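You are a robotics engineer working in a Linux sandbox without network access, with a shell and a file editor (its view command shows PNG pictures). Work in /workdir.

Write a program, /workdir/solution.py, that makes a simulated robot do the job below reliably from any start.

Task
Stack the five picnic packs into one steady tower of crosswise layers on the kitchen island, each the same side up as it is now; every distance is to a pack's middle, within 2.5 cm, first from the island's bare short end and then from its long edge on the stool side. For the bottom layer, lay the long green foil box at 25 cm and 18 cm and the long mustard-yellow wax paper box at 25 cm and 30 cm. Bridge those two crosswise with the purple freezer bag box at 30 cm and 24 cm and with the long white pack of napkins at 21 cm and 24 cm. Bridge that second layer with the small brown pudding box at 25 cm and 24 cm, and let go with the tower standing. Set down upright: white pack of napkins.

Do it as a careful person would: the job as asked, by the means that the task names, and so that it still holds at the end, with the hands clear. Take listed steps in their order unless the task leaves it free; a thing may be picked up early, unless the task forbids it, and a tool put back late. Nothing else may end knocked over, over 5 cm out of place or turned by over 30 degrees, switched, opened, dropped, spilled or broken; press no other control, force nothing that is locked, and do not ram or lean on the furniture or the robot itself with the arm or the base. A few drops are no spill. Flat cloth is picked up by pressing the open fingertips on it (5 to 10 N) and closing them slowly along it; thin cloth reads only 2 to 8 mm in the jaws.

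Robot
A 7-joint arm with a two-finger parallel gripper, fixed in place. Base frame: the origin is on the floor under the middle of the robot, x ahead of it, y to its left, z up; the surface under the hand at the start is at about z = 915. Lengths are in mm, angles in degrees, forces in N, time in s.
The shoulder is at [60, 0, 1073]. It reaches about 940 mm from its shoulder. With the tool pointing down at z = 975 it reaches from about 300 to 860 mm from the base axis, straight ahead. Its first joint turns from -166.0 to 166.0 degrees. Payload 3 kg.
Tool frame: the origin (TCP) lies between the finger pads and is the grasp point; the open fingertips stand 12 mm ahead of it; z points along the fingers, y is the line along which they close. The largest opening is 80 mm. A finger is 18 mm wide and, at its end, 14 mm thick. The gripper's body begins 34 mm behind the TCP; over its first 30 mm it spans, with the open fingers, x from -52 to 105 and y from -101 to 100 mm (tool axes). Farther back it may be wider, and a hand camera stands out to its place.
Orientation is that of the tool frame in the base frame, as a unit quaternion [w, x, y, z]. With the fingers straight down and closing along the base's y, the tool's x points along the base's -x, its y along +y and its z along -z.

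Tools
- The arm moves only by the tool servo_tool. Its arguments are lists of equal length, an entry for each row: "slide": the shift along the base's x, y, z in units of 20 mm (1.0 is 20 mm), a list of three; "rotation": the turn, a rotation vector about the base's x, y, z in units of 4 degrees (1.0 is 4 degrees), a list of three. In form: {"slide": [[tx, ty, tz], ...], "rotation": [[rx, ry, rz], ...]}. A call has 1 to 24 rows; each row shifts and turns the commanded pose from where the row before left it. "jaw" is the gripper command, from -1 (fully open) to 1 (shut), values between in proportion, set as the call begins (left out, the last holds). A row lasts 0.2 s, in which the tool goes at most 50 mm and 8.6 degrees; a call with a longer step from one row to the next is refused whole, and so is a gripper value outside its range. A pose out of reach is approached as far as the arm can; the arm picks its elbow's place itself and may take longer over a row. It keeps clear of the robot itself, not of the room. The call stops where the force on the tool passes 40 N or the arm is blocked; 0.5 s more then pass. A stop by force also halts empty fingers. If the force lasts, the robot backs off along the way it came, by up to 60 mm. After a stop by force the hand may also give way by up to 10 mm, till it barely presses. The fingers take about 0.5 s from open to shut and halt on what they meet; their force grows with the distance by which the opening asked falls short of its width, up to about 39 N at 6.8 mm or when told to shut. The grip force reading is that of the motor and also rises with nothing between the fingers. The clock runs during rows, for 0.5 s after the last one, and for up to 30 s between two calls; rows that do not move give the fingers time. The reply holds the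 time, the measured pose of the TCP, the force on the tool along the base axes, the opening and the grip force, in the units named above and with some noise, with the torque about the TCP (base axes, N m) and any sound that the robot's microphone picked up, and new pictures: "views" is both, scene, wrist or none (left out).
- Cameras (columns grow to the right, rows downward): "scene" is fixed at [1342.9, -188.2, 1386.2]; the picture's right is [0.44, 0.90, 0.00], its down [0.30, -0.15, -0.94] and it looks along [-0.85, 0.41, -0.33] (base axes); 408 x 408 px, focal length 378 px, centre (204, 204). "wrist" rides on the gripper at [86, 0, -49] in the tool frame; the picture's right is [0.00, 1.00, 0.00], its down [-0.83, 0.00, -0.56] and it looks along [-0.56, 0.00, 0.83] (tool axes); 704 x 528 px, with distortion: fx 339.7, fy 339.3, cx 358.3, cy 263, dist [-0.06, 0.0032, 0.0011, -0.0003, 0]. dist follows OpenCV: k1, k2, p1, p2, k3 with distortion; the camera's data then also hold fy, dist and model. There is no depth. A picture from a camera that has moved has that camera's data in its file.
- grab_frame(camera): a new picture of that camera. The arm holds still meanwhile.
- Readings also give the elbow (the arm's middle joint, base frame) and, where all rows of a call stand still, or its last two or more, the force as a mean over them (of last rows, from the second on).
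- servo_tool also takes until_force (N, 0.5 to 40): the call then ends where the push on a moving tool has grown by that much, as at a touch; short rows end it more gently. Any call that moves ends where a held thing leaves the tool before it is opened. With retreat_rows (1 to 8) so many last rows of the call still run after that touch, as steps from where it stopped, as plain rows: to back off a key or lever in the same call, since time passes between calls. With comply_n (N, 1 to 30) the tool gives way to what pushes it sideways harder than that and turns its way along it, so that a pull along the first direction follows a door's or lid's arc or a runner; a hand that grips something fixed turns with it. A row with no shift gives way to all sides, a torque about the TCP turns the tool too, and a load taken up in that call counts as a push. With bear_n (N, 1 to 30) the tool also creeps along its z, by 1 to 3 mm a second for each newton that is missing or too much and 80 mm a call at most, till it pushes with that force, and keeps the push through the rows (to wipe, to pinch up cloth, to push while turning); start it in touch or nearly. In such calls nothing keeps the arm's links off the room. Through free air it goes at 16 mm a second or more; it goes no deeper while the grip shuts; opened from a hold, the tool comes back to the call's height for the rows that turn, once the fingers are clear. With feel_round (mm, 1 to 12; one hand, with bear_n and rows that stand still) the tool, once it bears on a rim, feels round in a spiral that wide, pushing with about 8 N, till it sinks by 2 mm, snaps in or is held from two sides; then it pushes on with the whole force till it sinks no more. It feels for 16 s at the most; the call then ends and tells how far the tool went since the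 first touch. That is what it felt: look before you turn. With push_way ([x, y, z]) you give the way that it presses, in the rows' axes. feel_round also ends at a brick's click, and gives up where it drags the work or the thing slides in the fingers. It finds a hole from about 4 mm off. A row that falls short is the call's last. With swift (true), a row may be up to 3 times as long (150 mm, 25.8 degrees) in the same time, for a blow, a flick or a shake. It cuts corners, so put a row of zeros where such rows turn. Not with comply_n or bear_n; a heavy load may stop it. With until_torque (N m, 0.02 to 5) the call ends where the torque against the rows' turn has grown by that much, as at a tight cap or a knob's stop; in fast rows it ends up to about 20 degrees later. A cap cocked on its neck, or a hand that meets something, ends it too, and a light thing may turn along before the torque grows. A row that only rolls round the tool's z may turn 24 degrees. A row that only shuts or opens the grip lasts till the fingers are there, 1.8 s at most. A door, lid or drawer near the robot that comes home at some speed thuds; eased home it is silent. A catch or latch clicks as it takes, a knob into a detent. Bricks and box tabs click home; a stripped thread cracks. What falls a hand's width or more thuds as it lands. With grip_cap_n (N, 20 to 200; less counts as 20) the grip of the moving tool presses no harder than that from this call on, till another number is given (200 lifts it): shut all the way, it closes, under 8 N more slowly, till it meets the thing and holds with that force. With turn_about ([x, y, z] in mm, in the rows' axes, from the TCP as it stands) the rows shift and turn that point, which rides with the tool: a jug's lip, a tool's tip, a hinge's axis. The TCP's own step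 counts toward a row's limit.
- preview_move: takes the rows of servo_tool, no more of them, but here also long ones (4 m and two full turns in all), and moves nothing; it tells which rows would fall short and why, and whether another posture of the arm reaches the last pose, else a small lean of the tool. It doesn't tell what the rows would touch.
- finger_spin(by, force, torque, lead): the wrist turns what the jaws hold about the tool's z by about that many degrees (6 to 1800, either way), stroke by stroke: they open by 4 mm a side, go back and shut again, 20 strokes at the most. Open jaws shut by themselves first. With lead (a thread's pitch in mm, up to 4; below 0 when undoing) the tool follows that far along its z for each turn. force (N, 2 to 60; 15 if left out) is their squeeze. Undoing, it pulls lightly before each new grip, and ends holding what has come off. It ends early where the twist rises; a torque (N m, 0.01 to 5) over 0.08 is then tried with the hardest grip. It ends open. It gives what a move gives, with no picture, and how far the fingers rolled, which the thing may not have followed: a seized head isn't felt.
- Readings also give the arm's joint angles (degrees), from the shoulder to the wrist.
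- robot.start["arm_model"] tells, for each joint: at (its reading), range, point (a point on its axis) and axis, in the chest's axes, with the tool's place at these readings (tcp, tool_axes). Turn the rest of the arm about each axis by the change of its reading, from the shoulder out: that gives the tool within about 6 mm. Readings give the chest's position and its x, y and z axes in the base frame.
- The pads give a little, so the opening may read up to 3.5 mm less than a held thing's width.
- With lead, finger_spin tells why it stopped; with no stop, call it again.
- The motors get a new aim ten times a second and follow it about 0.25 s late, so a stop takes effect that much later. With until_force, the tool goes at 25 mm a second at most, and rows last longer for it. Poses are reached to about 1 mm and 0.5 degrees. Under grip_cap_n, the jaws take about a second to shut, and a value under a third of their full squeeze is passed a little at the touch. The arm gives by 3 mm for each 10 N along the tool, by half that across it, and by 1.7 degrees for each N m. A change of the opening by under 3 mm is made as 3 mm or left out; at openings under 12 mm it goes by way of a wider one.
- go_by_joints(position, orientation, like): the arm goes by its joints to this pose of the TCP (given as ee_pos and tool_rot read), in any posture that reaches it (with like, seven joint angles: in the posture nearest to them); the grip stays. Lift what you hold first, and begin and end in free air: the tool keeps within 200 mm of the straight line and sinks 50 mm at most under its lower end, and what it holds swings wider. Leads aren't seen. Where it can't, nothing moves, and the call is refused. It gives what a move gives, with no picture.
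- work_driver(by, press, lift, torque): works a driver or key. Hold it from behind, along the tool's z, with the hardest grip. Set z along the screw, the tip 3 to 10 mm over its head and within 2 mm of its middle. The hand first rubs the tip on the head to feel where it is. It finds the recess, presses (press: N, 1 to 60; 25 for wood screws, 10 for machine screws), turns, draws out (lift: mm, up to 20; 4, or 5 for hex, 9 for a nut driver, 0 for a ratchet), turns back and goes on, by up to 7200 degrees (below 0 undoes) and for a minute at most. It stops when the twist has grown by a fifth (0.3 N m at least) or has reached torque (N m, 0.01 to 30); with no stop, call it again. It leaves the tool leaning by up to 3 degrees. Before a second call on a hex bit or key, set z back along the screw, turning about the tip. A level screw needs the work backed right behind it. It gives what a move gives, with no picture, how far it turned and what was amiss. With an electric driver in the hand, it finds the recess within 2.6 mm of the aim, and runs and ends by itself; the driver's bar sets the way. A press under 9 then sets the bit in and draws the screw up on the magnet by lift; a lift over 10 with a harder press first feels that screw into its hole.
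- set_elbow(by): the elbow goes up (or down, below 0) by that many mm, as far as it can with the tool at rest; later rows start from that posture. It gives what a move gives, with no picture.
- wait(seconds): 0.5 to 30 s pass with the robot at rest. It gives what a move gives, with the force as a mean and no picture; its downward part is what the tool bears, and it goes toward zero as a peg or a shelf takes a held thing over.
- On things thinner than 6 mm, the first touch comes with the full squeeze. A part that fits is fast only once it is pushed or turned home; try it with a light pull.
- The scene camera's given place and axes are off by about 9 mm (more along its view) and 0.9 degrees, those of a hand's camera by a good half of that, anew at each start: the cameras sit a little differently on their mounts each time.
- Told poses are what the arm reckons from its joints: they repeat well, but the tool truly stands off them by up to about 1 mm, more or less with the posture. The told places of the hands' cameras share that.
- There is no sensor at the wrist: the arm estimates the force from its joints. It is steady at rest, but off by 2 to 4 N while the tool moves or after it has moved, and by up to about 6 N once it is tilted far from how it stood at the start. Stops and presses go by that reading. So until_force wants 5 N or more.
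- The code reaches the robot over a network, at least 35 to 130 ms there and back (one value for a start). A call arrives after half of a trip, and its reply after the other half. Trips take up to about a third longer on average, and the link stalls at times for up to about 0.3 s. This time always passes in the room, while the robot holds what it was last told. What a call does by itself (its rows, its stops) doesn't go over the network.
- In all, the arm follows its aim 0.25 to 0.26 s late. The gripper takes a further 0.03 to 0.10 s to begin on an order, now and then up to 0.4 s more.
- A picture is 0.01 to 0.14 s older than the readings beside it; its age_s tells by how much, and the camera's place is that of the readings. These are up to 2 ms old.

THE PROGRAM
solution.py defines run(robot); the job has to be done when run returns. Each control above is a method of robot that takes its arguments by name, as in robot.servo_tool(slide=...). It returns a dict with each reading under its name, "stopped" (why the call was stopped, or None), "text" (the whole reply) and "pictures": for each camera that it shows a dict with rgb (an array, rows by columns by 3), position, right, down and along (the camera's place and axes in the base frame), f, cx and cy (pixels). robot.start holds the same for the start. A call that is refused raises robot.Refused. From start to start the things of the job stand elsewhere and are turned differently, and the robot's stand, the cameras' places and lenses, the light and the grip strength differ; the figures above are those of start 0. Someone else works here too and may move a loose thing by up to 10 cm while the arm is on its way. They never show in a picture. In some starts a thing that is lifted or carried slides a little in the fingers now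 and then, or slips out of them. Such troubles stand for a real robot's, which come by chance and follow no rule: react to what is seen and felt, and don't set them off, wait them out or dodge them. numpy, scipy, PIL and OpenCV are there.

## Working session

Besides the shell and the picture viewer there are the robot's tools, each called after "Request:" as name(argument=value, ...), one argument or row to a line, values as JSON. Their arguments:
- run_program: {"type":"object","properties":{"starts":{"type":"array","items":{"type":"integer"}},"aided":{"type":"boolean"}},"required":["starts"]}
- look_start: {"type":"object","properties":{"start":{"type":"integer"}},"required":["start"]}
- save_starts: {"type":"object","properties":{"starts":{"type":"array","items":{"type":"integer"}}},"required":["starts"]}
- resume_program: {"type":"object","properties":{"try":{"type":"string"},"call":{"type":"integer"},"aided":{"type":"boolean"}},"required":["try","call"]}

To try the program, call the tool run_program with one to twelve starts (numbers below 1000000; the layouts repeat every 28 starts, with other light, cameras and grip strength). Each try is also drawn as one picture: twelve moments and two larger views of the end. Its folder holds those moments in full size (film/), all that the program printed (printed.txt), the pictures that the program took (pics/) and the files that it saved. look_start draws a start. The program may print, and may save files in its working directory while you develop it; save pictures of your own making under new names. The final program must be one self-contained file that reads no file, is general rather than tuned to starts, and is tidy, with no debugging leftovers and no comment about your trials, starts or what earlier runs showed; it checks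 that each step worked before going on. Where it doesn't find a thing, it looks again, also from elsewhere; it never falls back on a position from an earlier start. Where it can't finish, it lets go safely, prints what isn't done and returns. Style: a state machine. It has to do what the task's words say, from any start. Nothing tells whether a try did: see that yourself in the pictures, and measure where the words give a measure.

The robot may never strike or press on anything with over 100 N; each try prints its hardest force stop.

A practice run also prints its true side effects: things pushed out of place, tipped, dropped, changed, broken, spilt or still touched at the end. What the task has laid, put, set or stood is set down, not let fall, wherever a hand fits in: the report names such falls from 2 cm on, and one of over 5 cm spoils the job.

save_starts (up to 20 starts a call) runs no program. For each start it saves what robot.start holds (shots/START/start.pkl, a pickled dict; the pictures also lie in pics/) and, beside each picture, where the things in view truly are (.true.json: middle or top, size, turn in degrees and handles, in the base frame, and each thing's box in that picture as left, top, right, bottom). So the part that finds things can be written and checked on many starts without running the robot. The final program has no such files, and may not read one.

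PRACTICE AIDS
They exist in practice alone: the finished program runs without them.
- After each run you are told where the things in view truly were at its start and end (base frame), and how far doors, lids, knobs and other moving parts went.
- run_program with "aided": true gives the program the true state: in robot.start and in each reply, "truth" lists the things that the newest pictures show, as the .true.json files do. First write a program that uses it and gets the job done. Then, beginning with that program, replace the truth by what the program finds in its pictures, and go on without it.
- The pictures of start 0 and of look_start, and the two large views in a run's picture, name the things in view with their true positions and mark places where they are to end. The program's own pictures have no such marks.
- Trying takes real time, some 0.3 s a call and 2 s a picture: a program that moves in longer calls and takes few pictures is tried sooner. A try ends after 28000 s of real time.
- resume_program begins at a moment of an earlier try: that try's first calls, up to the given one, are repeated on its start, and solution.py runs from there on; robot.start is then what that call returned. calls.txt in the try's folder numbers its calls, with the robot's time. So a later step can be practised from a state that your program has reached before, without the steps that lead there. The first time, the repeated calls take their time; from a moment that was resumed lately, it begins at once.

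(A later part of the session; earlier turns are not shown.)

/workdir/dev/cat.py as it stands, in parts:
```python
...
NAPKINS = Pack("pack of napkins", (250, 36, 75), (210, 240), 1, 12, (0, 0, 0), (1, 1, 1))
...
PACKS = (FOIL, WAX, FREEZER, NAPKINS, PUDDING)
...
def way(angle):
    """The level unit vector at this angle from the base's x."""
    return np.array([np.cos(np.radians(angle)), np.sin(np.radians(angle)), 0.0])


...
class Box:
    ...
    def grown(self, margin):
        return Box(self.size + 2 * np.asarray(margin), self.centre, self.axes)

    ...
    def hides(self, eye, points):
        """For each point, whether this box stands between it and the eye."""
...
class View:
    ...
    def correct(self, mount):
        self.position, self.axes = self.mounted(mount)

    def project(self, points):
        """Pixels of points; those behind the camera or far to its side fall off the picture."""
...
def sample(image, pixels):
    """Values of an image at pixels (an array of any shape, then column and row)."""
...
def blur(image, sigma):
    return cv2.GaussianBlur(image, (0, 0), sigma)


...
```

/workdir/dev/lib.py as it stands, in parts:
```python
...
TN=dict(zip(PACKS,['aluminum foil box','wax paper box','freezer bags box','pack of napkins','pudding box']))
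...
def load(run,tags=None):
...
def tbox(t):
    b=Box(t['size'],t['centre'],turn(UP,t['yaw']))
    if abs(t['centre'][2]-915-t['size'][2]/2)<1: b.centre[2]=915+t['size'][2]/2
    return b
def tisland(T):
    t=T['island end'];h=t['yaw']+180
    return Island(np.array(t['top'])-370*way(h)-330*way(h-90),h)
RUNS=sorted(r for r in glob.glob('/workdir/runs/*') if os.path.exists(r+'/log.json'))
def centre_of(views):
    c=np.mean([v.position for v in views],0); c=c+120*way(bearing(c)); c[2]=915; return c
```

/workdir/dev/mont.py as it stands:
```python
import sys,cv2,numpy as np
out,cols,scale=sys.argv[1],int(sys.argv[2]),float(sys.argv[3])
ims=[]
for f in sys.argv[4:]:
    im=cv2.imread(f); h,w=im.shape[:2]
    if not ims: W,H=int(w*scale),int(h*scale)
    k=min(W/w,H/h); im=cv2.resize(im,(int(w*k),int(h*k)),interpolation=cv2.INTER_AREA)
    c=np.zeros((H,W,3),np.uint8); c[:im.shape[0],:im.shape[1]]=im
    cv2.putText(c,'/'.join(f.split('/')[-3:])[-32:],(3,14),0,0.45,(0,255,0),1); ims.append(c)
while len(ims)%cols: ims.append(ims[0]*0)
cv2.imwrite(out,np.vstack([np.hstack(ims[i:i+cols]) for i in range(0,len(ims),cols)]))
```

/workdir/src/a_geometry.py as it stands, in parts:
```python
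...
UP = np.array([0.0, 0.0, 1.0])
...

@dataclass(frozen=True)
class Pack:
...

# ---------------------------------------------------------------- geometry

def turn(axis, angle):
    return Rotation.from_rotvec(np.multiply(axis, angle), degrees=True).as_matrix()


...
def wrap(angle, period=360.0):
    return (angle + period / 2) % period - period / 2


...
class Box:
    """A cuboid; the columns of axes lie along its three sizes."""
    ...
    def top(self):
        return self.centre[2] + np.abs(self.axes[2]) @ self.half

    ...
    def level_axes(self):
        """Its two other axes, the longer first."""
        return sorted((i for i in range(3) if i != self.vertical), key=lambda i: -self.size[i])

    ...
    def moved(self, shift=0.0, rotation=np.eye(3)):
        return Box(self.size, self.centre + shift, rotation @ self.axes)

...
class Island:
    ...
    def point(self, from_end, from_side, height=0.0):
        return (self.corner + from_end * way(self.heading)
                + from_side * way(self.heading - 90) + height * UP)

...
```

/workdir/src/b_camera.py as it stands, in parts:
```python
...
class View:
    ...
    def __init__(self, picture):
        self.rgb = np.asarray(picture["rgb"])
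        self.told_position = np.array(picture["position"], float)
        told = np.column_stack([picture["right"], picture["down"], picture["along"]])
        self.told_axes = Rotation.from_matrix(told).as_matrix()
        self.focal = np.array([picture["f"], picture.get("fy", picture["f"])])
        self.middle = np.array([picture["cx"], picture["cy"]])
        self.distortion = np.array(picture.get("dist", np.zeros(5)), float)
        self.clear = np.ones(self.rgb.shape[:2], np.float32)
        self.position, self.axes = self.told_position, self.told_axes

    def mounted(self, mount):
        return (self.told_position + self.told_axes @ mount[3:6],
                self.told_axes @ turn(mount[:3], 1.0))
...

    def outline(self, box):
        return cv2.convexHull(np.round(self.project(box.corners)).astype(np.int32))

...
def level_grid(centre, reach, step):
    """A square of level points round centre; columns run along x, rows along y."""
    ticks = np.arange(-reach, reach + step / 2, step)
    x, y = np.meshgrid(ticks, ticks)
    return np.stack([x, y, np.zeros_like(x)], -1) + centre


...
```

View /workdir/dev/m.png

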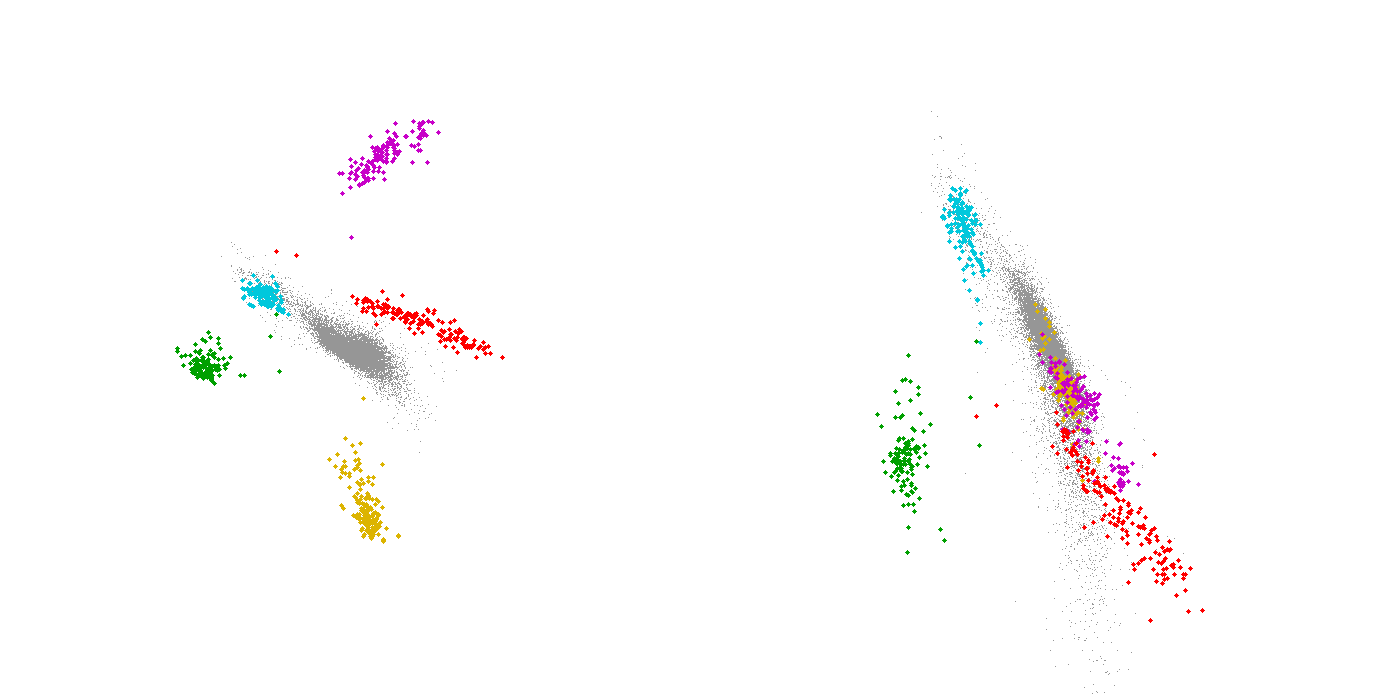

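```bash
cd /workdir/dev && python - <<'EOF'
from lib import *
import pickle,collections
D=pickle.load(open('col.pkl','rb'))
R=collections.defaultdict(dict)
for n in D:
    for c,ref,f in D[n]: R[f.split('/')[3]][f]=ref
for r in R:
    X=np.array(list(R[r].values())); print(r,len(X),X.min(0),X.max(0))
vs=load('/workdir/runs/006_start15')
print([(v.file[-13:-10],v.e['tag'][:14]) for v in vs])
os.system('python mont.py m.png 5 0.45 '+' '.join(v.file for v in vs if v.e['tag'].split()[0] in('hover110','hover45','down','lift','placed')))
EOF
```

```text
005_start0 26 [ 0.24 -0.37  4.5 ] [ 0.31 -0.31  4.95]
006_start1 28 [ 0.17 -0.29  4.72] [ 0.24 -0.22  5.11]
006_start10 33 [ 0.21 -0.21  4.95] [ 0.24 -0.17  5.25]
006_start15 31 [ 0.16 -0.27  4.69] [ 0.25 -0.18  5.03]
006_start18 10 [ 0.23 -0.22  4.75] [ 0.26 -0.18  5.02]
006_start20 33 [ 0.25 -0.31  4.67] [ 0.33 -0.24  5.04]
006_start6 28 [ 0.2  -0.26  4.83] [ 0.25 -0.22  5.09]
009_start58 6 [ 0.24 -0.16  5.01] [ 0.26 -0.15  5.13]
009_start59 6 [ 0.19 -0.21  4.77] [ 0.21 -0.19  4.94]
009_start60 6 [ 0.23 -0.28  4.94] [ 0.25 -0.27  5.04]
009_start61 6 [ 0.18 -0.17  4.68] [ 0.2  -0.15  4.87]
009_start63 6 [ 0.28 -0.29  4.69] [ 0.31 -0.27  4.83]
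009_start64 6 [ 0.29 -0.27  4.71] [ 0.3  -0.26  4.85]
009_start65 6 [ 0.28 -0.26  4.93] [ 0.29 -0.25  5.05]
009_start67 6 [ 0.25 -0.21  4.9 ] [ 0.27 -0.2   5.11]
009_start68 6 [ 0.24 -0.18  4.92] [ 0.27 -0.16  5.06]
009_start69 6 [ 0.05 -0.21  5.24] [ 0.22 -0.2   5.46]
009_start70 6 [ 0.24 -0.33  4.73] [ 0.27 -0.31  4.92]
009_start72 6 [ 0.27 -0.25  4.9 ] [ 0.28 -0.25  5.02]
[('002', 'survey'), ('004', 'survey'), ('007', 'survey'), ('010', 'survey'), ('012', 'survey'), ('015', 'survey'), ('019', 'hover200 alumi'), ('021', 'hover110 alumi'), ('023', 'hover45 alumin'), ('027', 'down aluminum '), ('031', 'lift aluminum '), ('035', 'carried alumin'), ('042', 'placed aluminu'), ('046', 'hover200 wax p'), ('049', 'hover110 wax p'), ('051', 'hover45 wax pa'), ('055', 'down wax paper'), ('058', 'lift wax paper'), ('062', 'carried wax pa'), ('069', 'placed wax pap'), ('073', 'hover200 freez'), ('075', 'hover110 freez'), ('077', 'hover45 freeze'), ('081', 'down freezer b'), ('085', 'lift freezer b'), ('089', 'carried freeze'), ('093', 'hover200 freez'), ('096', 'hover110 freez'), ('098', 'hover45 freeze'), ('102', 'down freezer b'), ('105', 'lift freezer b'), ('109', 'carried freeze'), ('116', 'placed freezer'), ('119', 'hover200 pack '), ('122', 'hover110 pack '), ('124', 'hover45 pack o'), ('127', 'down pack of n'), ('131', 'lift pack of n'), ('134', 'carried pack o'), ('141', 'placed pack of'), ('144', 'hover200 puddi'), ('146', 'hover110 puddi'), ('148', 'hover45 puddin'), ('152', 'down pudding b'), ('155', 'lift pudding b'), ('159', 'carried puddin'), ('165', 'placed pudding'), ('168', 'final'), ('170', 'final')]
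```

View /workdir/dev/m.png

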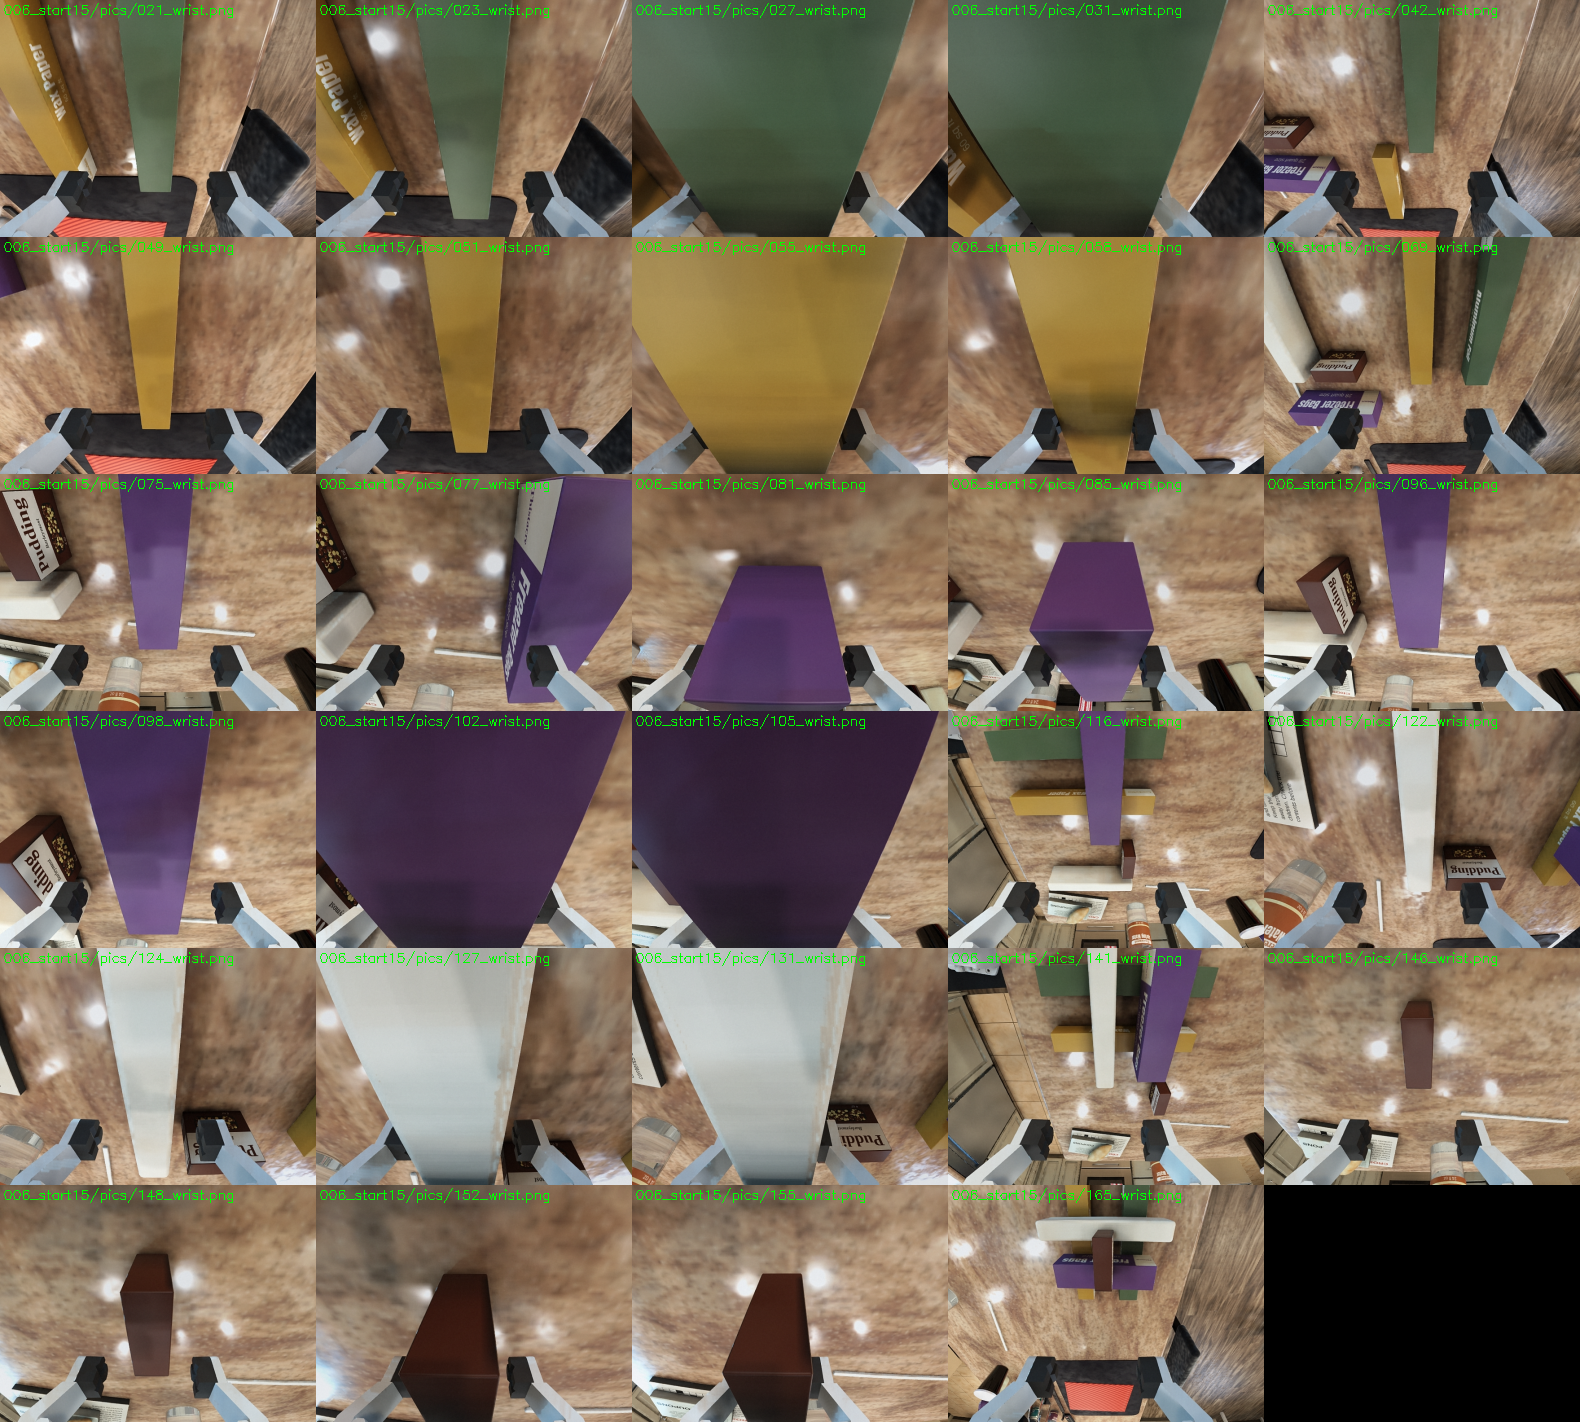

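```bash
cd /workdir/dev && cat > t_col2.py <<'EOF'
from lib import *
import pickle
cal=pickle.load(open('cal.pkl','rb'))
rng=np.random.default_rng(0)
D={(p.name,k):[] for p in PACKS for k in 'ts'}; G=[]
def feat(v):
    im=np.log(blur(v.rgb.astype(np.float32),0.8)+6)
    g=im.mean(2); tex=np.sqrt(blur((g-blur(g,2))**2,2))
    return np.stack([im[...,0]-im[...,1],im[...,2]-im[...,1],g,tex],-1)
for r in RUNS:
    vs=load(r,['survey','hover','placed','final']); refs=[]
    for v in vs:
        v.correct(cal[r][0]); T=v.e['truth']; I=tisland(T)
        boxes={p:tbox(T[TN[p]]) for p in PACKS if TN[p] in T}
        v.F=feat(v)
        uv=rng.uniform((10,10),(730,660),(6000,2)); P=I.corner+uv[:,:1]*way(I.heading)+uv[:,1:]*way(I.heading-90)
        px=v.project(P); ok=sample(v.clear,px)>0.99
        for b in boxes.values(): ok&=~b.grown(5).hides(v.position,P)
        v.g=sample(v.F,px)[ok]
    ref=np.median(np.vstack([v.g for v in vs[:6]]),0); ref[3]=0
    for v in vs:
        T=v.e['truth']; boxes={p:tbox(T[TN[p]]) for p in PACKS if TN[p] in T}
        G.append(v.g[:150]-ref)
        for p,b in boxes.items():
            if T[TN[p]]['tilt']>4: continue
            for ax,sg in ((2,1),(0,1),(0,-1),(1,1),(1,-1)):
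                n=b.axes[:,ax]*sg; d=v.position-(b.centre+n*b.half[ax])
                if n@d<0.2*np.linalg.norm(d): continue
                L=rng.uniform(-1,1,(30 if ax else 10,3))*(b.half-5); L[:,ax]=sg*b.half[ax]; P=b.centre+L@b.axes.T
                px=v.project(P); ok=sample(v.clear,px)>0.99
                for q,o in boxes.items():
                    if q!=p: ok&=~o.grown(4).hides(v.position,P)
                D[p.name,'t' if ax==2 else 's'].append(sample(v.F,px)[ok]-ref)
G=np.vstack(G); D={k:np.vstack(x) for k,x in D.items()}; pickle.dump((G,D),open('col2.pkl','wb'))
rows=[]
for a,b,sa,sb in ((0,1,200,170),(0,2,200,85)):
    row=[]
    for p in PACKS:
        im=np.full((380,340,3),255,np.uint8)
        for t in np.arange(-2,2.1,0.2):
            cv2.line(im,(int(160+t*sa),0),(int(160+t*sa),380),(235,235,235) if abs(t)>.01 else (0,0,0)); cv2.line(im,(0,int(190-t*sb)),(340,int(190-t*sb)),(235,235,235) if abs(t)>.01 else (0,0,0))
        for X,c in ((G[::2],(150,150,150)),(D[p.name,'s'],(255,100,0)),(D[p.name,'t'],(0,0,255))):
            x=np.clip(160+X[:,a]*sa,0,339).astype(int); y=np.clip(190-X[:,b]*sb,0,379).astype(int); im[y,x]=c
        row.append(im)
    rows.append(np.hstack(row))
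cv2.imwrite('m.png',np.vstack(rows))
print('tex',np.percentile(G[:,3],[5,25,50,75]),np.percentile(D[NAPKINS.name,'s'][:,3],[25,50,75,95]),np.percentile(D[NAPKINS.name,'t'][:,3],[25,50,75,95]),sep='\n')
EOF
python t_col2.py; python mont.py w0.png 3 0.75 $(ls ../runs/009_start69/pics/*_wrist.png | tail -6)
```

```text
tex
[0.01 0.01 0.02 0.02]
[0.01 0.01 0.04 0.14]
[0.   0.   0.01 0.07]
```

View /workdir/dev/m.png

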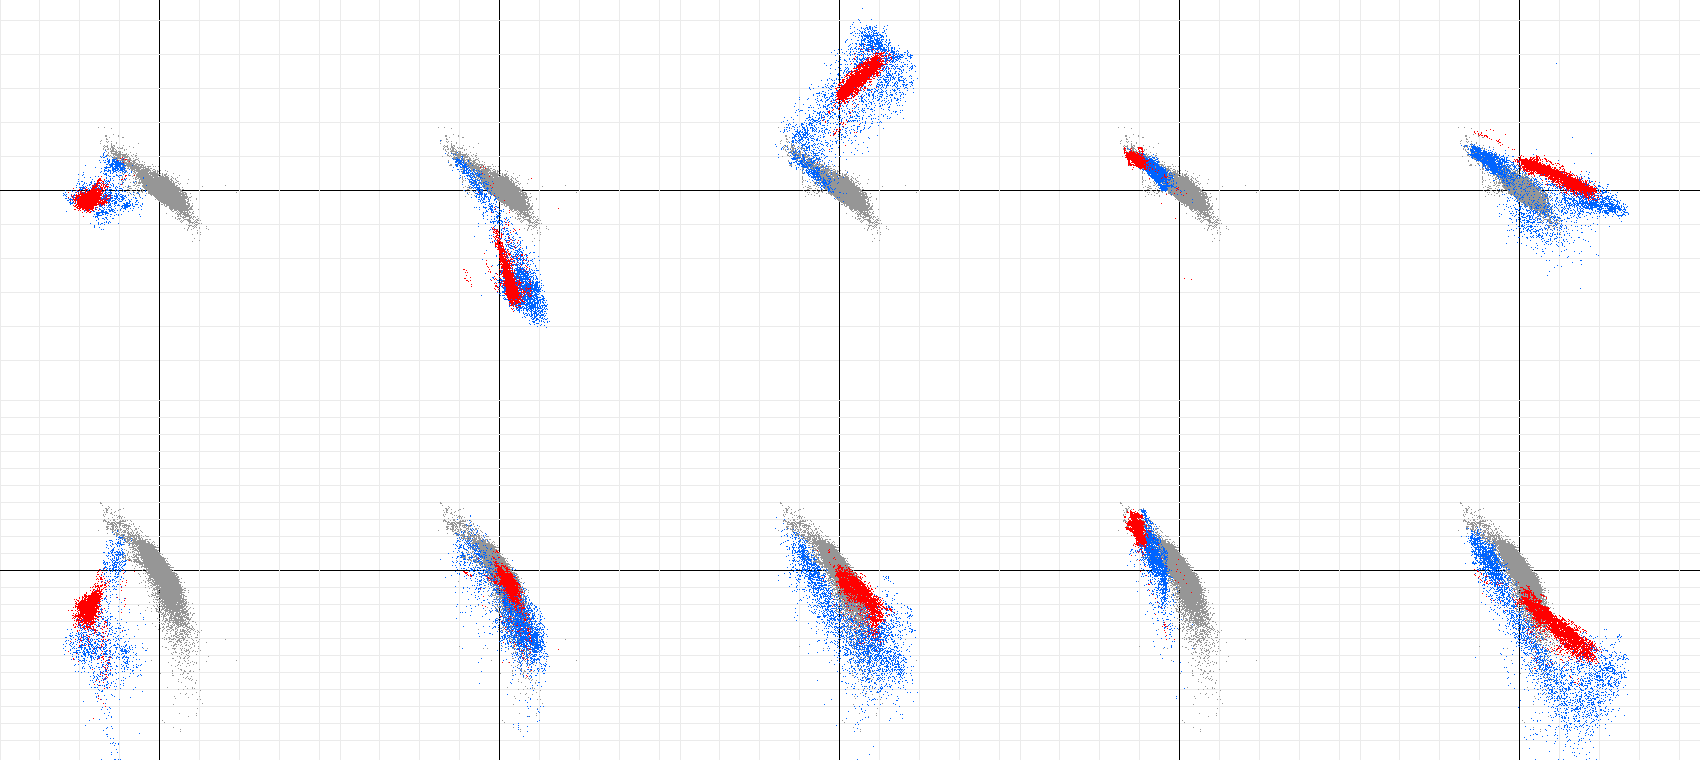

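View /workdir/dev/w0.png

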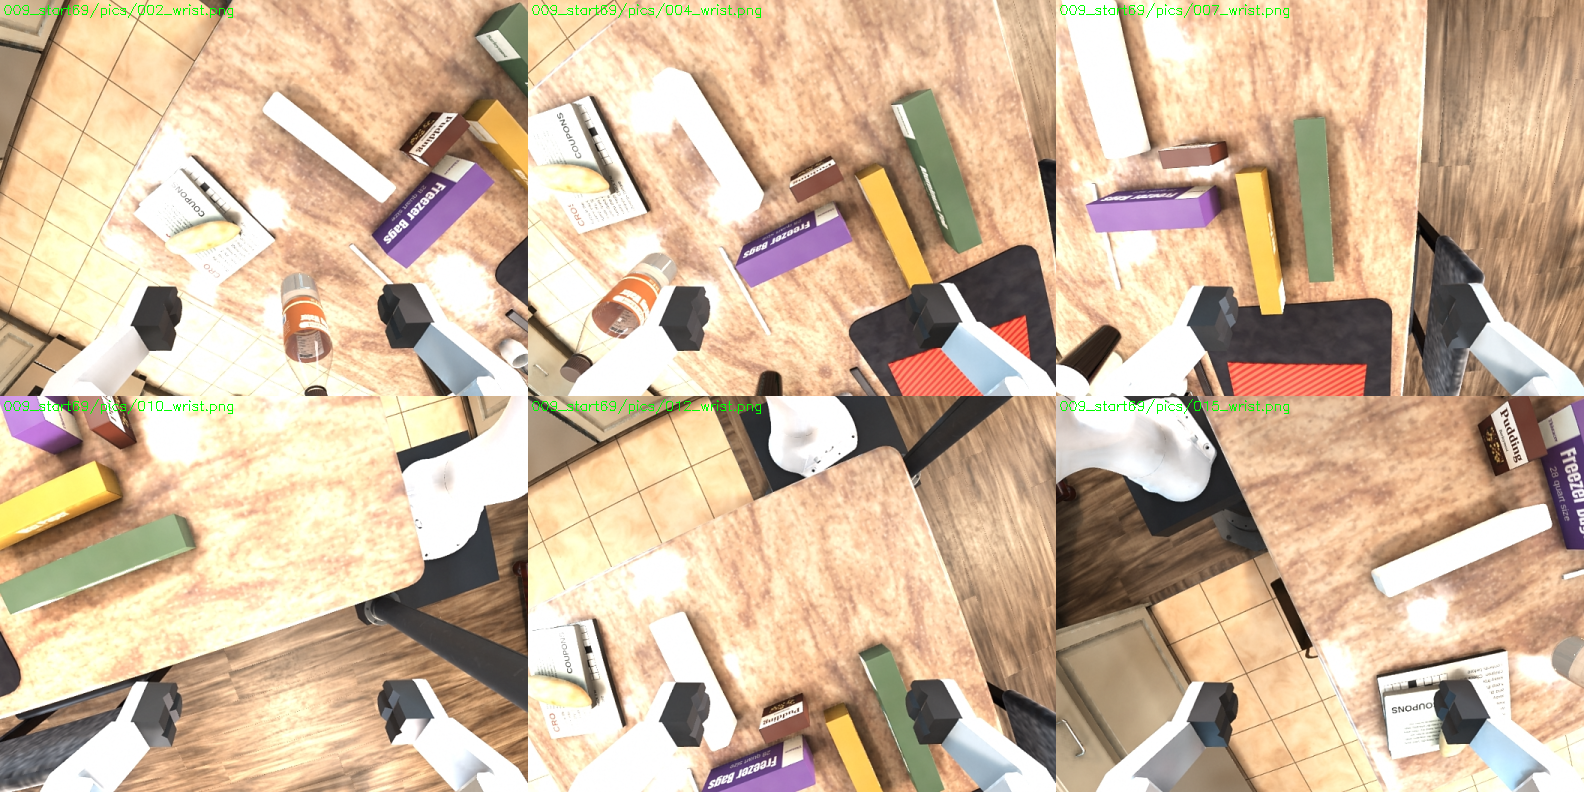

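```bash
cd /workdir && python - <<'EOF'
s=open('src/a_geometry.py').read()
a=s.index("@dataclass(frozen=True)"); b=s.index("# ---------------------------------------------------------------- geometry")
s=s[:a]+'''# Colours run between two tints: log(red/green), log(blue/green) and log brightness,
# each taken against the counter's usual colour.
GREEN = ((-0.35, -0.04, -0.2), (-0.30, -0.07, -1.3))
MUSTARD = ((0.00, -0.33, 0.1), (0.15, -0.75, -0.9))
PURPLE = ((0.00, 0.50, 0.0), (0.28, 0.85, -1.3))
WHITE = ((-0.22, 0.19, 0.55), (-0.11, 0.10, -0.4))
BROWN = ((0.04, 0.17, -0.35), (0.50, -0.08, -1.4))
LIT_STONE = ((-0.08, 0.07, 0.3), (0.07, -0.06, -0.2))
SHADED_STONE = ((0.04, -0.02, -0.2), (0.14, -0.14, -1.2))
BLACK = ((-0.22, 0.24, -0.8), (-0.22, 0.24, -2.2))
COLOURS = (GREEN, MUSTARD, PURPLE, WHITE, BROWN, LIT_STONE, SHADED_STONE, BLACK)


@dataclass(frozen=True)
class Pack:
    name: str
    size: tuple          # length, width, height as it stands
    goal: tuple          # from the short end, from the stool side
    layer: int
    squeeze: float       # a grip force that holds it without denting it
    colour: tuple


FOIL = Pack("foil box", (310, 50, 50), (250, 180), 0, 16, GREEN)
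WAX = Pack("wax paper box", (310, 45, 45), (250, 300), 0, 16, MUSTARD)
FREEZER = Pack("freezer bag box", (210, 55, 75), (300, 240), 1, 16, PURPLE)
NAPKINS = Pack("pack of napkins", (250, 36, 75), (210, 240), 1, 12, WHITE)
PUDDING = Pack("pudding box", (85, 30, 72), (250, 240), 2, 11, BROWN)
PACKS = (FOIL, WAX, FREEZER, NAPKINS, PUDDING)


'''+s[b:]
open('src/a_geometry.py','w').write(s)
EOF
cat > src/d_packs.py <<'EOF'


# ---------------------------------------------------------------- the packs

def tint(rgb):
    level = np.log(np.asarray(rgb, np.float32) + 6)
    return np.stack([level[..., 0] - level[..., 1], level[..., 2] - level[..., 1], level.mean(-1)], -1)


class Palette:
    """Tells for each pixel whether it speaks for a pack (1), against it (-1) or neither."""

    def __init__(self, views, island):
        spots = np.array([island.point(u, v) for u in range(20, 600, 15) for v in range(20, 600, 15)])
        seen = np.vstack([sample(view.rgb, view.project(spots))[view.sees(spots)] for view in views])
        levels = np.arange(2, 256, 4)
        tints = tint(np.stack(np.meshgrid(levels, levels, levels, indexing="ij"), -1))
        tints -= np.median(tint(seen), axis=0)
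        spread = np.array([0.05, 0.05, 0.25])
        nearness = {}
        for colour in COLOURS:
            start, run = (tints - colour[0]) / spread, np.subtract(colour[1], colour[0]) / spread
            off = start - np.clip(start @ run / (run @ run), 0, 1)[..., None] * run
            nearness[colour] = (1 + (off * off).sum(-1) / 4) ** -4
        total = sum(nearness.values()) + 0.002
        self.tables = {}
        for pack in PACKS:
            label = 0 if pack.colour is WHITE else nearness[WHITE]
            self.tables[pack] = ((2 * nearness[pack.colour] + label) / total - 1).astype(np.float32)

    def evidence(self, view, pack):
        if pack not in view.evidence:
            coarse = blur(view.rgb, 0.7) >> 2
            view.evidence[pack] = self.tables[pack][coarse[..., 0], coarse[..., 1], coarse[..., 2]]
        return view.evidence[pack]


def edge_pieces(box, eye):
    """Pieces of the edges that face the eye: points on them, ways out, whether on the outline."""
    local_eye = (eye - box.centre) @ box.axes
    points, directions, outline = [], [], []
    for along, signs in itertools.product(range(3), itertools.product((-1, 1), repeat=2)):
        across = [i for i in range(3) if i != along]
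        facing = signs * local_eye[across] > box.half[across]
        if facing.any():
            count = int(round((box.size[along] - 8) / 12))
            local = np.zeros((count, 4, 3))
            local[..., across] = signs * box.half[across]
            local[..., along] = np.linspace(-1, 1, 4 * count).reshape(count, 4) * (box.half[along] - 4)
            points.append(box.centre + local @ box.axes.T)
            directions += [box.axes[:, along]] * count
            outline += [not facing.all()] * count
    if not points:
        return np.zeros((0, 4, 3)), np.zeros((0, 3)), np.zeros(0, bool)
    points = np.vstack(points)
    outward = np.cross(directions, points[:, 0] - eye)
    outward *= np.sign(np.sum(outward * (points[:, 0] - box.centre), 1, keepdims=True) + 1e-9)
    return points, outward / np.linalg.norm(outward, axis=1, keepdims=True), np.array(outline)


def rise(profiles, width):
    """Along axis 1: the mean of so many values after each boundary less that before it."""
    pad = [(0, 0), (width, width)] + [(0, 0)] * (profiles.ndim - 2)
    sums = np.cumsum(np.pad(profiles, pad, mode="edge"), axis=1)
    return (sums[:, 2 * width:] - 2 * sums[:, width:-width] + sums[:, :-2 * width]) / width


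class EdgeScores:
    """How much the pictures look like the box's edges at each distance beside them."""
    REACH = 20

    def __init__(self, box, pack, views, palette, others, step):
        self.step = step
        offsets = step * (np.arange(-self.REACH, self.REACH + 1) - 0.5)
        pieces = []
        for view in views:
            points, outward, outline = edge_pieces(box, view.position)
            probes = points[:, None] + offsets[:, None, None] * outward[:, None, None]
            pixels = view.project(probes)
            seen = view.sees(probes, others).all(2)
            usable = np.roll(seen, 1, 1) & seen & np.roll(seen, -1, 1) & np.roll(seen, -2, 1)
            change = rise(tint(sample(view.rgb, pixels)).mean(2) * (2, 2, 1), 2)
            contrast = np.linalg.norm(change, axis=2)
            sharp = contrast / (contrast + 0.2) - 0.3
            border = -0.5 * rise(sample(palette.evidence(view, pack), pixels).mean(2) * seen, 4)
            scores = np.where(outline[:, None], sharp + border, 0.3 * sharp) * usable
            middle = points.mean(1) - box.centre
            pieces.append((scores, np.hstack([outward, np.radians(np.cross(middle, outward))]),
                           outline & usable[:, self.REACH]))
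        self.scores, self.levers, self.outline = (np.concatenate(part) for part in zip(*pieces))

    def total(self, motions):
        """The sum of the scores for each motion of the box (a shift, then a rotation vector)."""
        if not len(self.scores):
            return np.zeros(len(motions))
        columns = motions @ self.levers.T / self.step + self.REACH
        rows = np.broadcast_to(np.arange(len(self.scores)), columns.shape)
        return sample(self.scores.astype(np.float32), np.stack([columns, rows], -1)).sum(1)


def best_motion(edges, freedom):
    """The mix of the rows of freedom that fits best, from ever closer clouds of guesses."""
    random = np.random.default_rng(0)
    guesses = random.normal(size=(2500, len(freedom)))
    for _ in range(5):
        merit = edges.total(guesses @ freedom) - 0.15 * (guesses * guesses).sum(1)
        best = guesses[np.argsort(-merit)[:25]]
        cloud = np.cov(best.T) + 1e-4 * np.eye(len(freedom))
        guesses = np.vstack([best, random.multivariate_normal(best[0], cloud, 500)])
    return best[0] @ freedom


def sliding(box):
    """The ways that a resting box can move, each as far as it is likely to have."""
    swing = min(5.0, 700.0 / box.size[box.level_axes[0]])
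    return np.diag([12.0, 12.0, 0, 0, 0, swing])[[0, 1, 5]]


@dataclass
class Sighting:
    box: Box
    quality: float       # near 1 where outline and colour are all there, near 0 where none is
    extent: int          # pieces of its outline in sight


def measure(box, pack, views, palette, others, freedom=None):
    """Fit the box to the pictures, starting where it is."""
    freedom = sliding(box) if freedom is None else freedom
    for step, scale in ((2.5, 1.0), (1.5, 0.4), (0.8, 0.15)):
        motion = best_motion(EdgeScores(box, pack, views, palette, others, step), scale * freedom)
        box = box.moved(motion[:3], turn(motion[3:], 1.0))
    edges = EdgeScores(box, pack, views, palette, others, 1.2)
    near = edges.scores[edges.outline, edges.REACH - 1:edges.REACH + 2].max(1)
    return Sighting(box, float(near.mean()) if len(near) else 0.0, len(near))


def guesses(pack, resting, views, palette, others, island):
    """A few places where a box that rests like this one shows the pack's colour on its top."""
    step = 4.0
    grid = level_grid(island.point(350, 350, resting.top - island.corner[2]), 600, step)
    seen = [view.sees(grid, others) for view in views]
    votes = sum(sample(palette.evidence(view, pack), view.project(grid)) * s for view, s in zip(views, seen))
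    level = ((votes - 0.5) / (sum(seen) + 0.5)).astype(np.float32)
    places = island.measure(grid)
    level[(places < -120).any(-1)] = -1
    inner = tuple(int(resting.size[i] / step) | 1 for i in resting.level_axes)
    outer = tuple(n + 6 for n in inner)
    middle = (len(grid) - 1) / 2
    peaks = []
    for yaw in range(0, 180, 5):
        spin = cv2.getRotationMatrix2D((middle, middle), yaw, 1.0)
        turned = cv2.warpAffine(level, spin, level.shape, borderValue=-1)
        merit = cv2.blur(turned, inner) - 0.4 * cv2.blur(turned, outer)
        _, value, _, pixel = cv2.minMaxLoc(merit)
        x, y = cv2.invertAffineTransform(spin) @ (*pixel, 1)
        peaks.append((value, yaw, grid[0, 0, 0] + step * x, grid[0, 0, 1] + step * y))
    found = []
    for _, yaw, x, y in sorted(peaks, reverse=True):
        box = Box(resting.size, (x, y, resting.centre[2]), turn(UP, yaw - resting.yaw) @ resting.axes)
        if all(np.linalg.norm(box.centre - b.centre) > 30 or abs(wrap(yaw - b.yaw, 180)) > 20 for b in found):
            found.append(box)
    return found[:3]
EOF
python - <<'EOF'
s=open('/workdir/src/b_camera.py').read()
s=s.replace("""        self.position, self.axes = self.told_position, self.told_axes

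""","""        self.position, self.axes = self.told_position, self.told_axes
        self.evidence = {}

""",1)
s=s.replace("""    def outline(self, box):""","""    def sees(self, points, boxes=()):
        \"\"\"Whether points lie in the picture, behind neither the fingers nor one of the boxes.\"\"\"
        seen = sample(self.clear, self.project(points)) > 0.99
        for box in boxes:
            seen &= ~box.grown(2).hides(self.position, points)
        return seen

    def outline(self, box):""",1)
open('/workdir/src/b_camera.py','w').write(s)
EOF
cd dev && cat > t_pack.py <<'EOF'
from lib import *
import pickle
cal=pickle.load(open('cal.pkl','rb')); out={}
def err(b,t):
    d=(b.centre-t.centre)@t.axes; return f"{d[0]:5.1f} {d[1]:5.1f} {wrap(b.yaw-t.yaw,180):5.1f}"
for r in RUNS:
    vs=load(r,['survey']); c=centre_of(vs); c[2]=cal[r][1]
    for v in vs: v.correct(cal[r][0])
    T=vs[-1].e['truth']; I=tisland(T); I.corner[2]=c[2]; t=time.time()
    pal=Palette(vs,I); found={}; line=''
    for p in (FREEZER,WAX,FOIL,PUDDING,NAPKINS):
        rest=Box(p.size,(0,0,c[2]+p.size[2]/2)); oth=list(found.values())
        ss=[measure(b,p,vs,pal,oth) for b in guesses(p,rest,vs,pal,oth,I)]
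        s=max(ss,key=lambda s:s.quality); found[p]=s.box
        far=[x.quality for x in ss if np.linalg.norm(x.box.centre-s.box.centre)>8]
        line+=f"| {err(s.box,tbox(T[TN[p]]))} q{s.quality:.2f}/{max(far+[0]):.2f} "
    print(r[-7:],f'{c[2]-915:4.1f}',line,round(time.time()-t,1))
EOF
python t_pack.py
```

```text
_start0  1.3 |   0.2  -1.1   0.4 q1.12/0.00 |   1.2  -0.6   0.0 q1.18/0.42 |   1.5  -0.6  -0.0 q1.15/0.58 |  -0.7  -1.8  -0.1 q0.93/0.00 |   1.7   0.8  -0.1 q1.07/0.23  3.9
_start1 -4.1 |  -0.1   1.6   0.4 q1.18/0.00 |  -1.7  -0.6   0.0 q1.10/0.65 |  -1.1  -1.4  -0.0 q1.17/0.32 |  -0.3   0.6   0.0 q1.02/0.00 |  -1.2   0.9  -0.0 q1.09/0.26  3.7
start10 -0.1 |  -0.4   0.6   0.3 q0.93/0.00 |  -1.3  -0.7  -0.0 q1.21/0.66 |  -0.6  -0.6   0.2 q1.13/0.53 |  -0.2   0.3   0.4 q0.91/0.00 |  -0.0  -0.2  -0.0 q1.00/0.11  3.8
start15  1.3 |  -0.4   0.3   0.1 q1.08/0.59 |  -1.2  -1.0  -0.0 q1.18/0.74 |  -1.5  -1.5   0.0 q1.15/0.31 |  -0.8   0.2   0.1 q0.98/0.00 |  -2.1  -1.8   0.8 q0.94/0.52  3.8
start18 -0.2 |   0.6   1.2   0.5 q0.73/0.00 |  -3.0   0.5   0.1 q1.15/0.44 |  -2.8   0.8  -0.1 q1.06/0.50 |   0.9   2.8   0.2 q0.75/0.00 |  -1.9  -0.0  -0.8 q0.78/0.20  3.9
start20  0.9 |  -0.8  -1.7   0.5 q0.85/0.20 |   0.5  -0.9   0.1 q1.14/0.28 |   0.1  -1.0  -0.0 q1.14/0.38 |  -1.0  -1.6  -0.1 q0.90/0.00 |   0.7  -0.9  -0.0 q0.92/0.48  3.9
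_start6 -0.7 |   0.4  -0.5  -0.0 q1.18/0.00 |   0.3  -0.0   0.0 q1.20/0.71 |   0.7   0.3  -0.0 q1.17/0.88 |   0.1  -0.8   1.1 q0.97/0.00 |   0.5   0.6  -0.0 q1.11/0.18  3.9
start58 -1.5 |  -0.6   1.2   0.4 q1.09/0.00 |  -2.0  -1.3   0.3 q1.16/0.59 |  -0.9  -1.7   0.0 q1.16/0.79 |  -0.6   0.3   0.1 q0.97/0.00 |  -2.4  -0.7   0.4 q0.79/0.22  3.7
start59 -0.0 |   0.3   0.2   0.5 q1.09/0.00 |  -0.5  -0.9   0.2 q1.18/0.84 |   0.7  -0.1   0.3 q1.16/0.10 |   0.1  -0.3   0.1 q0.84/0.00 |  -0.2   1.0   0.1 q0.90/0.19  3.9
start60  1.8 |  -1.2   0.3   0.5 q1.01/0.00 |  -1.4  -1.8  -0.0 q1.18/0.73 |  -0.6  -1.4   0.0 q1.17/0.00 |  -0.6   0.7   0.1 q1.02/0.00 |   0.3  -1.3  -0.2 q0.70/0.18  3.8
start61 -1.6 |   1.5  -0.8   0.4 q1.10/0.00 |  -0.4   0.3   0.2 q1.19/0.74 |   0.1   0.9  -0.0 q1.17/0.51 |   1.5  -1.3   0.1 q0.92/0.00 |   1.5   2.6   0.0 q0.96/0.20  3.7
start63 -0.5 |   0.5   0.7  -0.0 q1.12/0.00 |  -0.8  -0.4   0.1 q1.18/0.73 |  -0.2   0.5   0.1 q1.16/0.66 |   1.0   0.8   0.1 q0.86/0.00 |  -0.0   0.5   0.0 q1.11/0.41  3.8
start64  0.7 |  -1.3  -0.1   0.3 q1.08/0.00 |  -1.3  -0.8   0.2 q1.20/0.72 |  -0.1  -1.3   0.0 q1.19/0.59 |  -1.0   0.8   0.7 q0.97/0.00 |   0.5  -1.0  -0.0 q0.87/0.16  3.9
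start65 -2.2 |  -0.8   1.3   0.3 q1.08/0.00 |  -2.1  -0.8  -0.0 q1.11/0.57 |  -2.1  -1.5  -0.0 q1.09/0.37 |  -0.4  -0.0   0.9 q0.85/0.00 |   0.2  -0.4  -0.1 q1.05/0.13  4.1
start67 -0.5 |   1.0  -0.0   0.3 q0.99/0.23 |  -1.5  -0.3  -0.0 q1.05/0.79 |  -1.1   0.3   0.0 q1.15/0.03 |   0.5   0.6   1.2 q0.83/0.00 |   0.2   0.9  -0.4 q0.79/0.39  3.9
start68  0.7 |  -0.4  -0.6   0.6 q0.97/0.41 |   0.6  -1.3   0.3 q1.15/0.50 |   1.0  -1.5   0.0 q1.20/0.64 |  -0.7  -1.3   0.2 q0.97/0.00 |   0.7  -0.7  -0.2 q1.19/0.70  3.9
start69  1.7 |  -0.4  -0.5   0.1 q1.12/0.00 |  -0.5  -0.8   0.3 q1.17/0.75 |  -0.1  -0.8   0.0 q1.14/0.17 |  -0.4  -0.8   0.8 q0.98/0.00 |   1.0  -0.0  -0.2 q1.17/0.32  4.0
start70 -0.7 |   0.5   0.7   0.0 q0.99/0.00 |  -2.2   0.5   0.2 q1.06/0.27 |  -1.0   1.7   0.0 q1.09/0.00 |   1.4   0.8   0.3 q0.89/0.00 |  -1.2   1.4  -0.0 q0.85/0.18  4.2
start72 -0.6 |  -0.5  -0.2   0.4 q0.89/0.34 |  -1.2  -0.5  -0.0 q1.15/0.65 |  -0.7   0.2   0.0 q1.13/0.23 |   0.2  -0.0   0.4 q0.79/0.00 |  -0.2   0.0   0.0 q0.86/0.24  4.2
```

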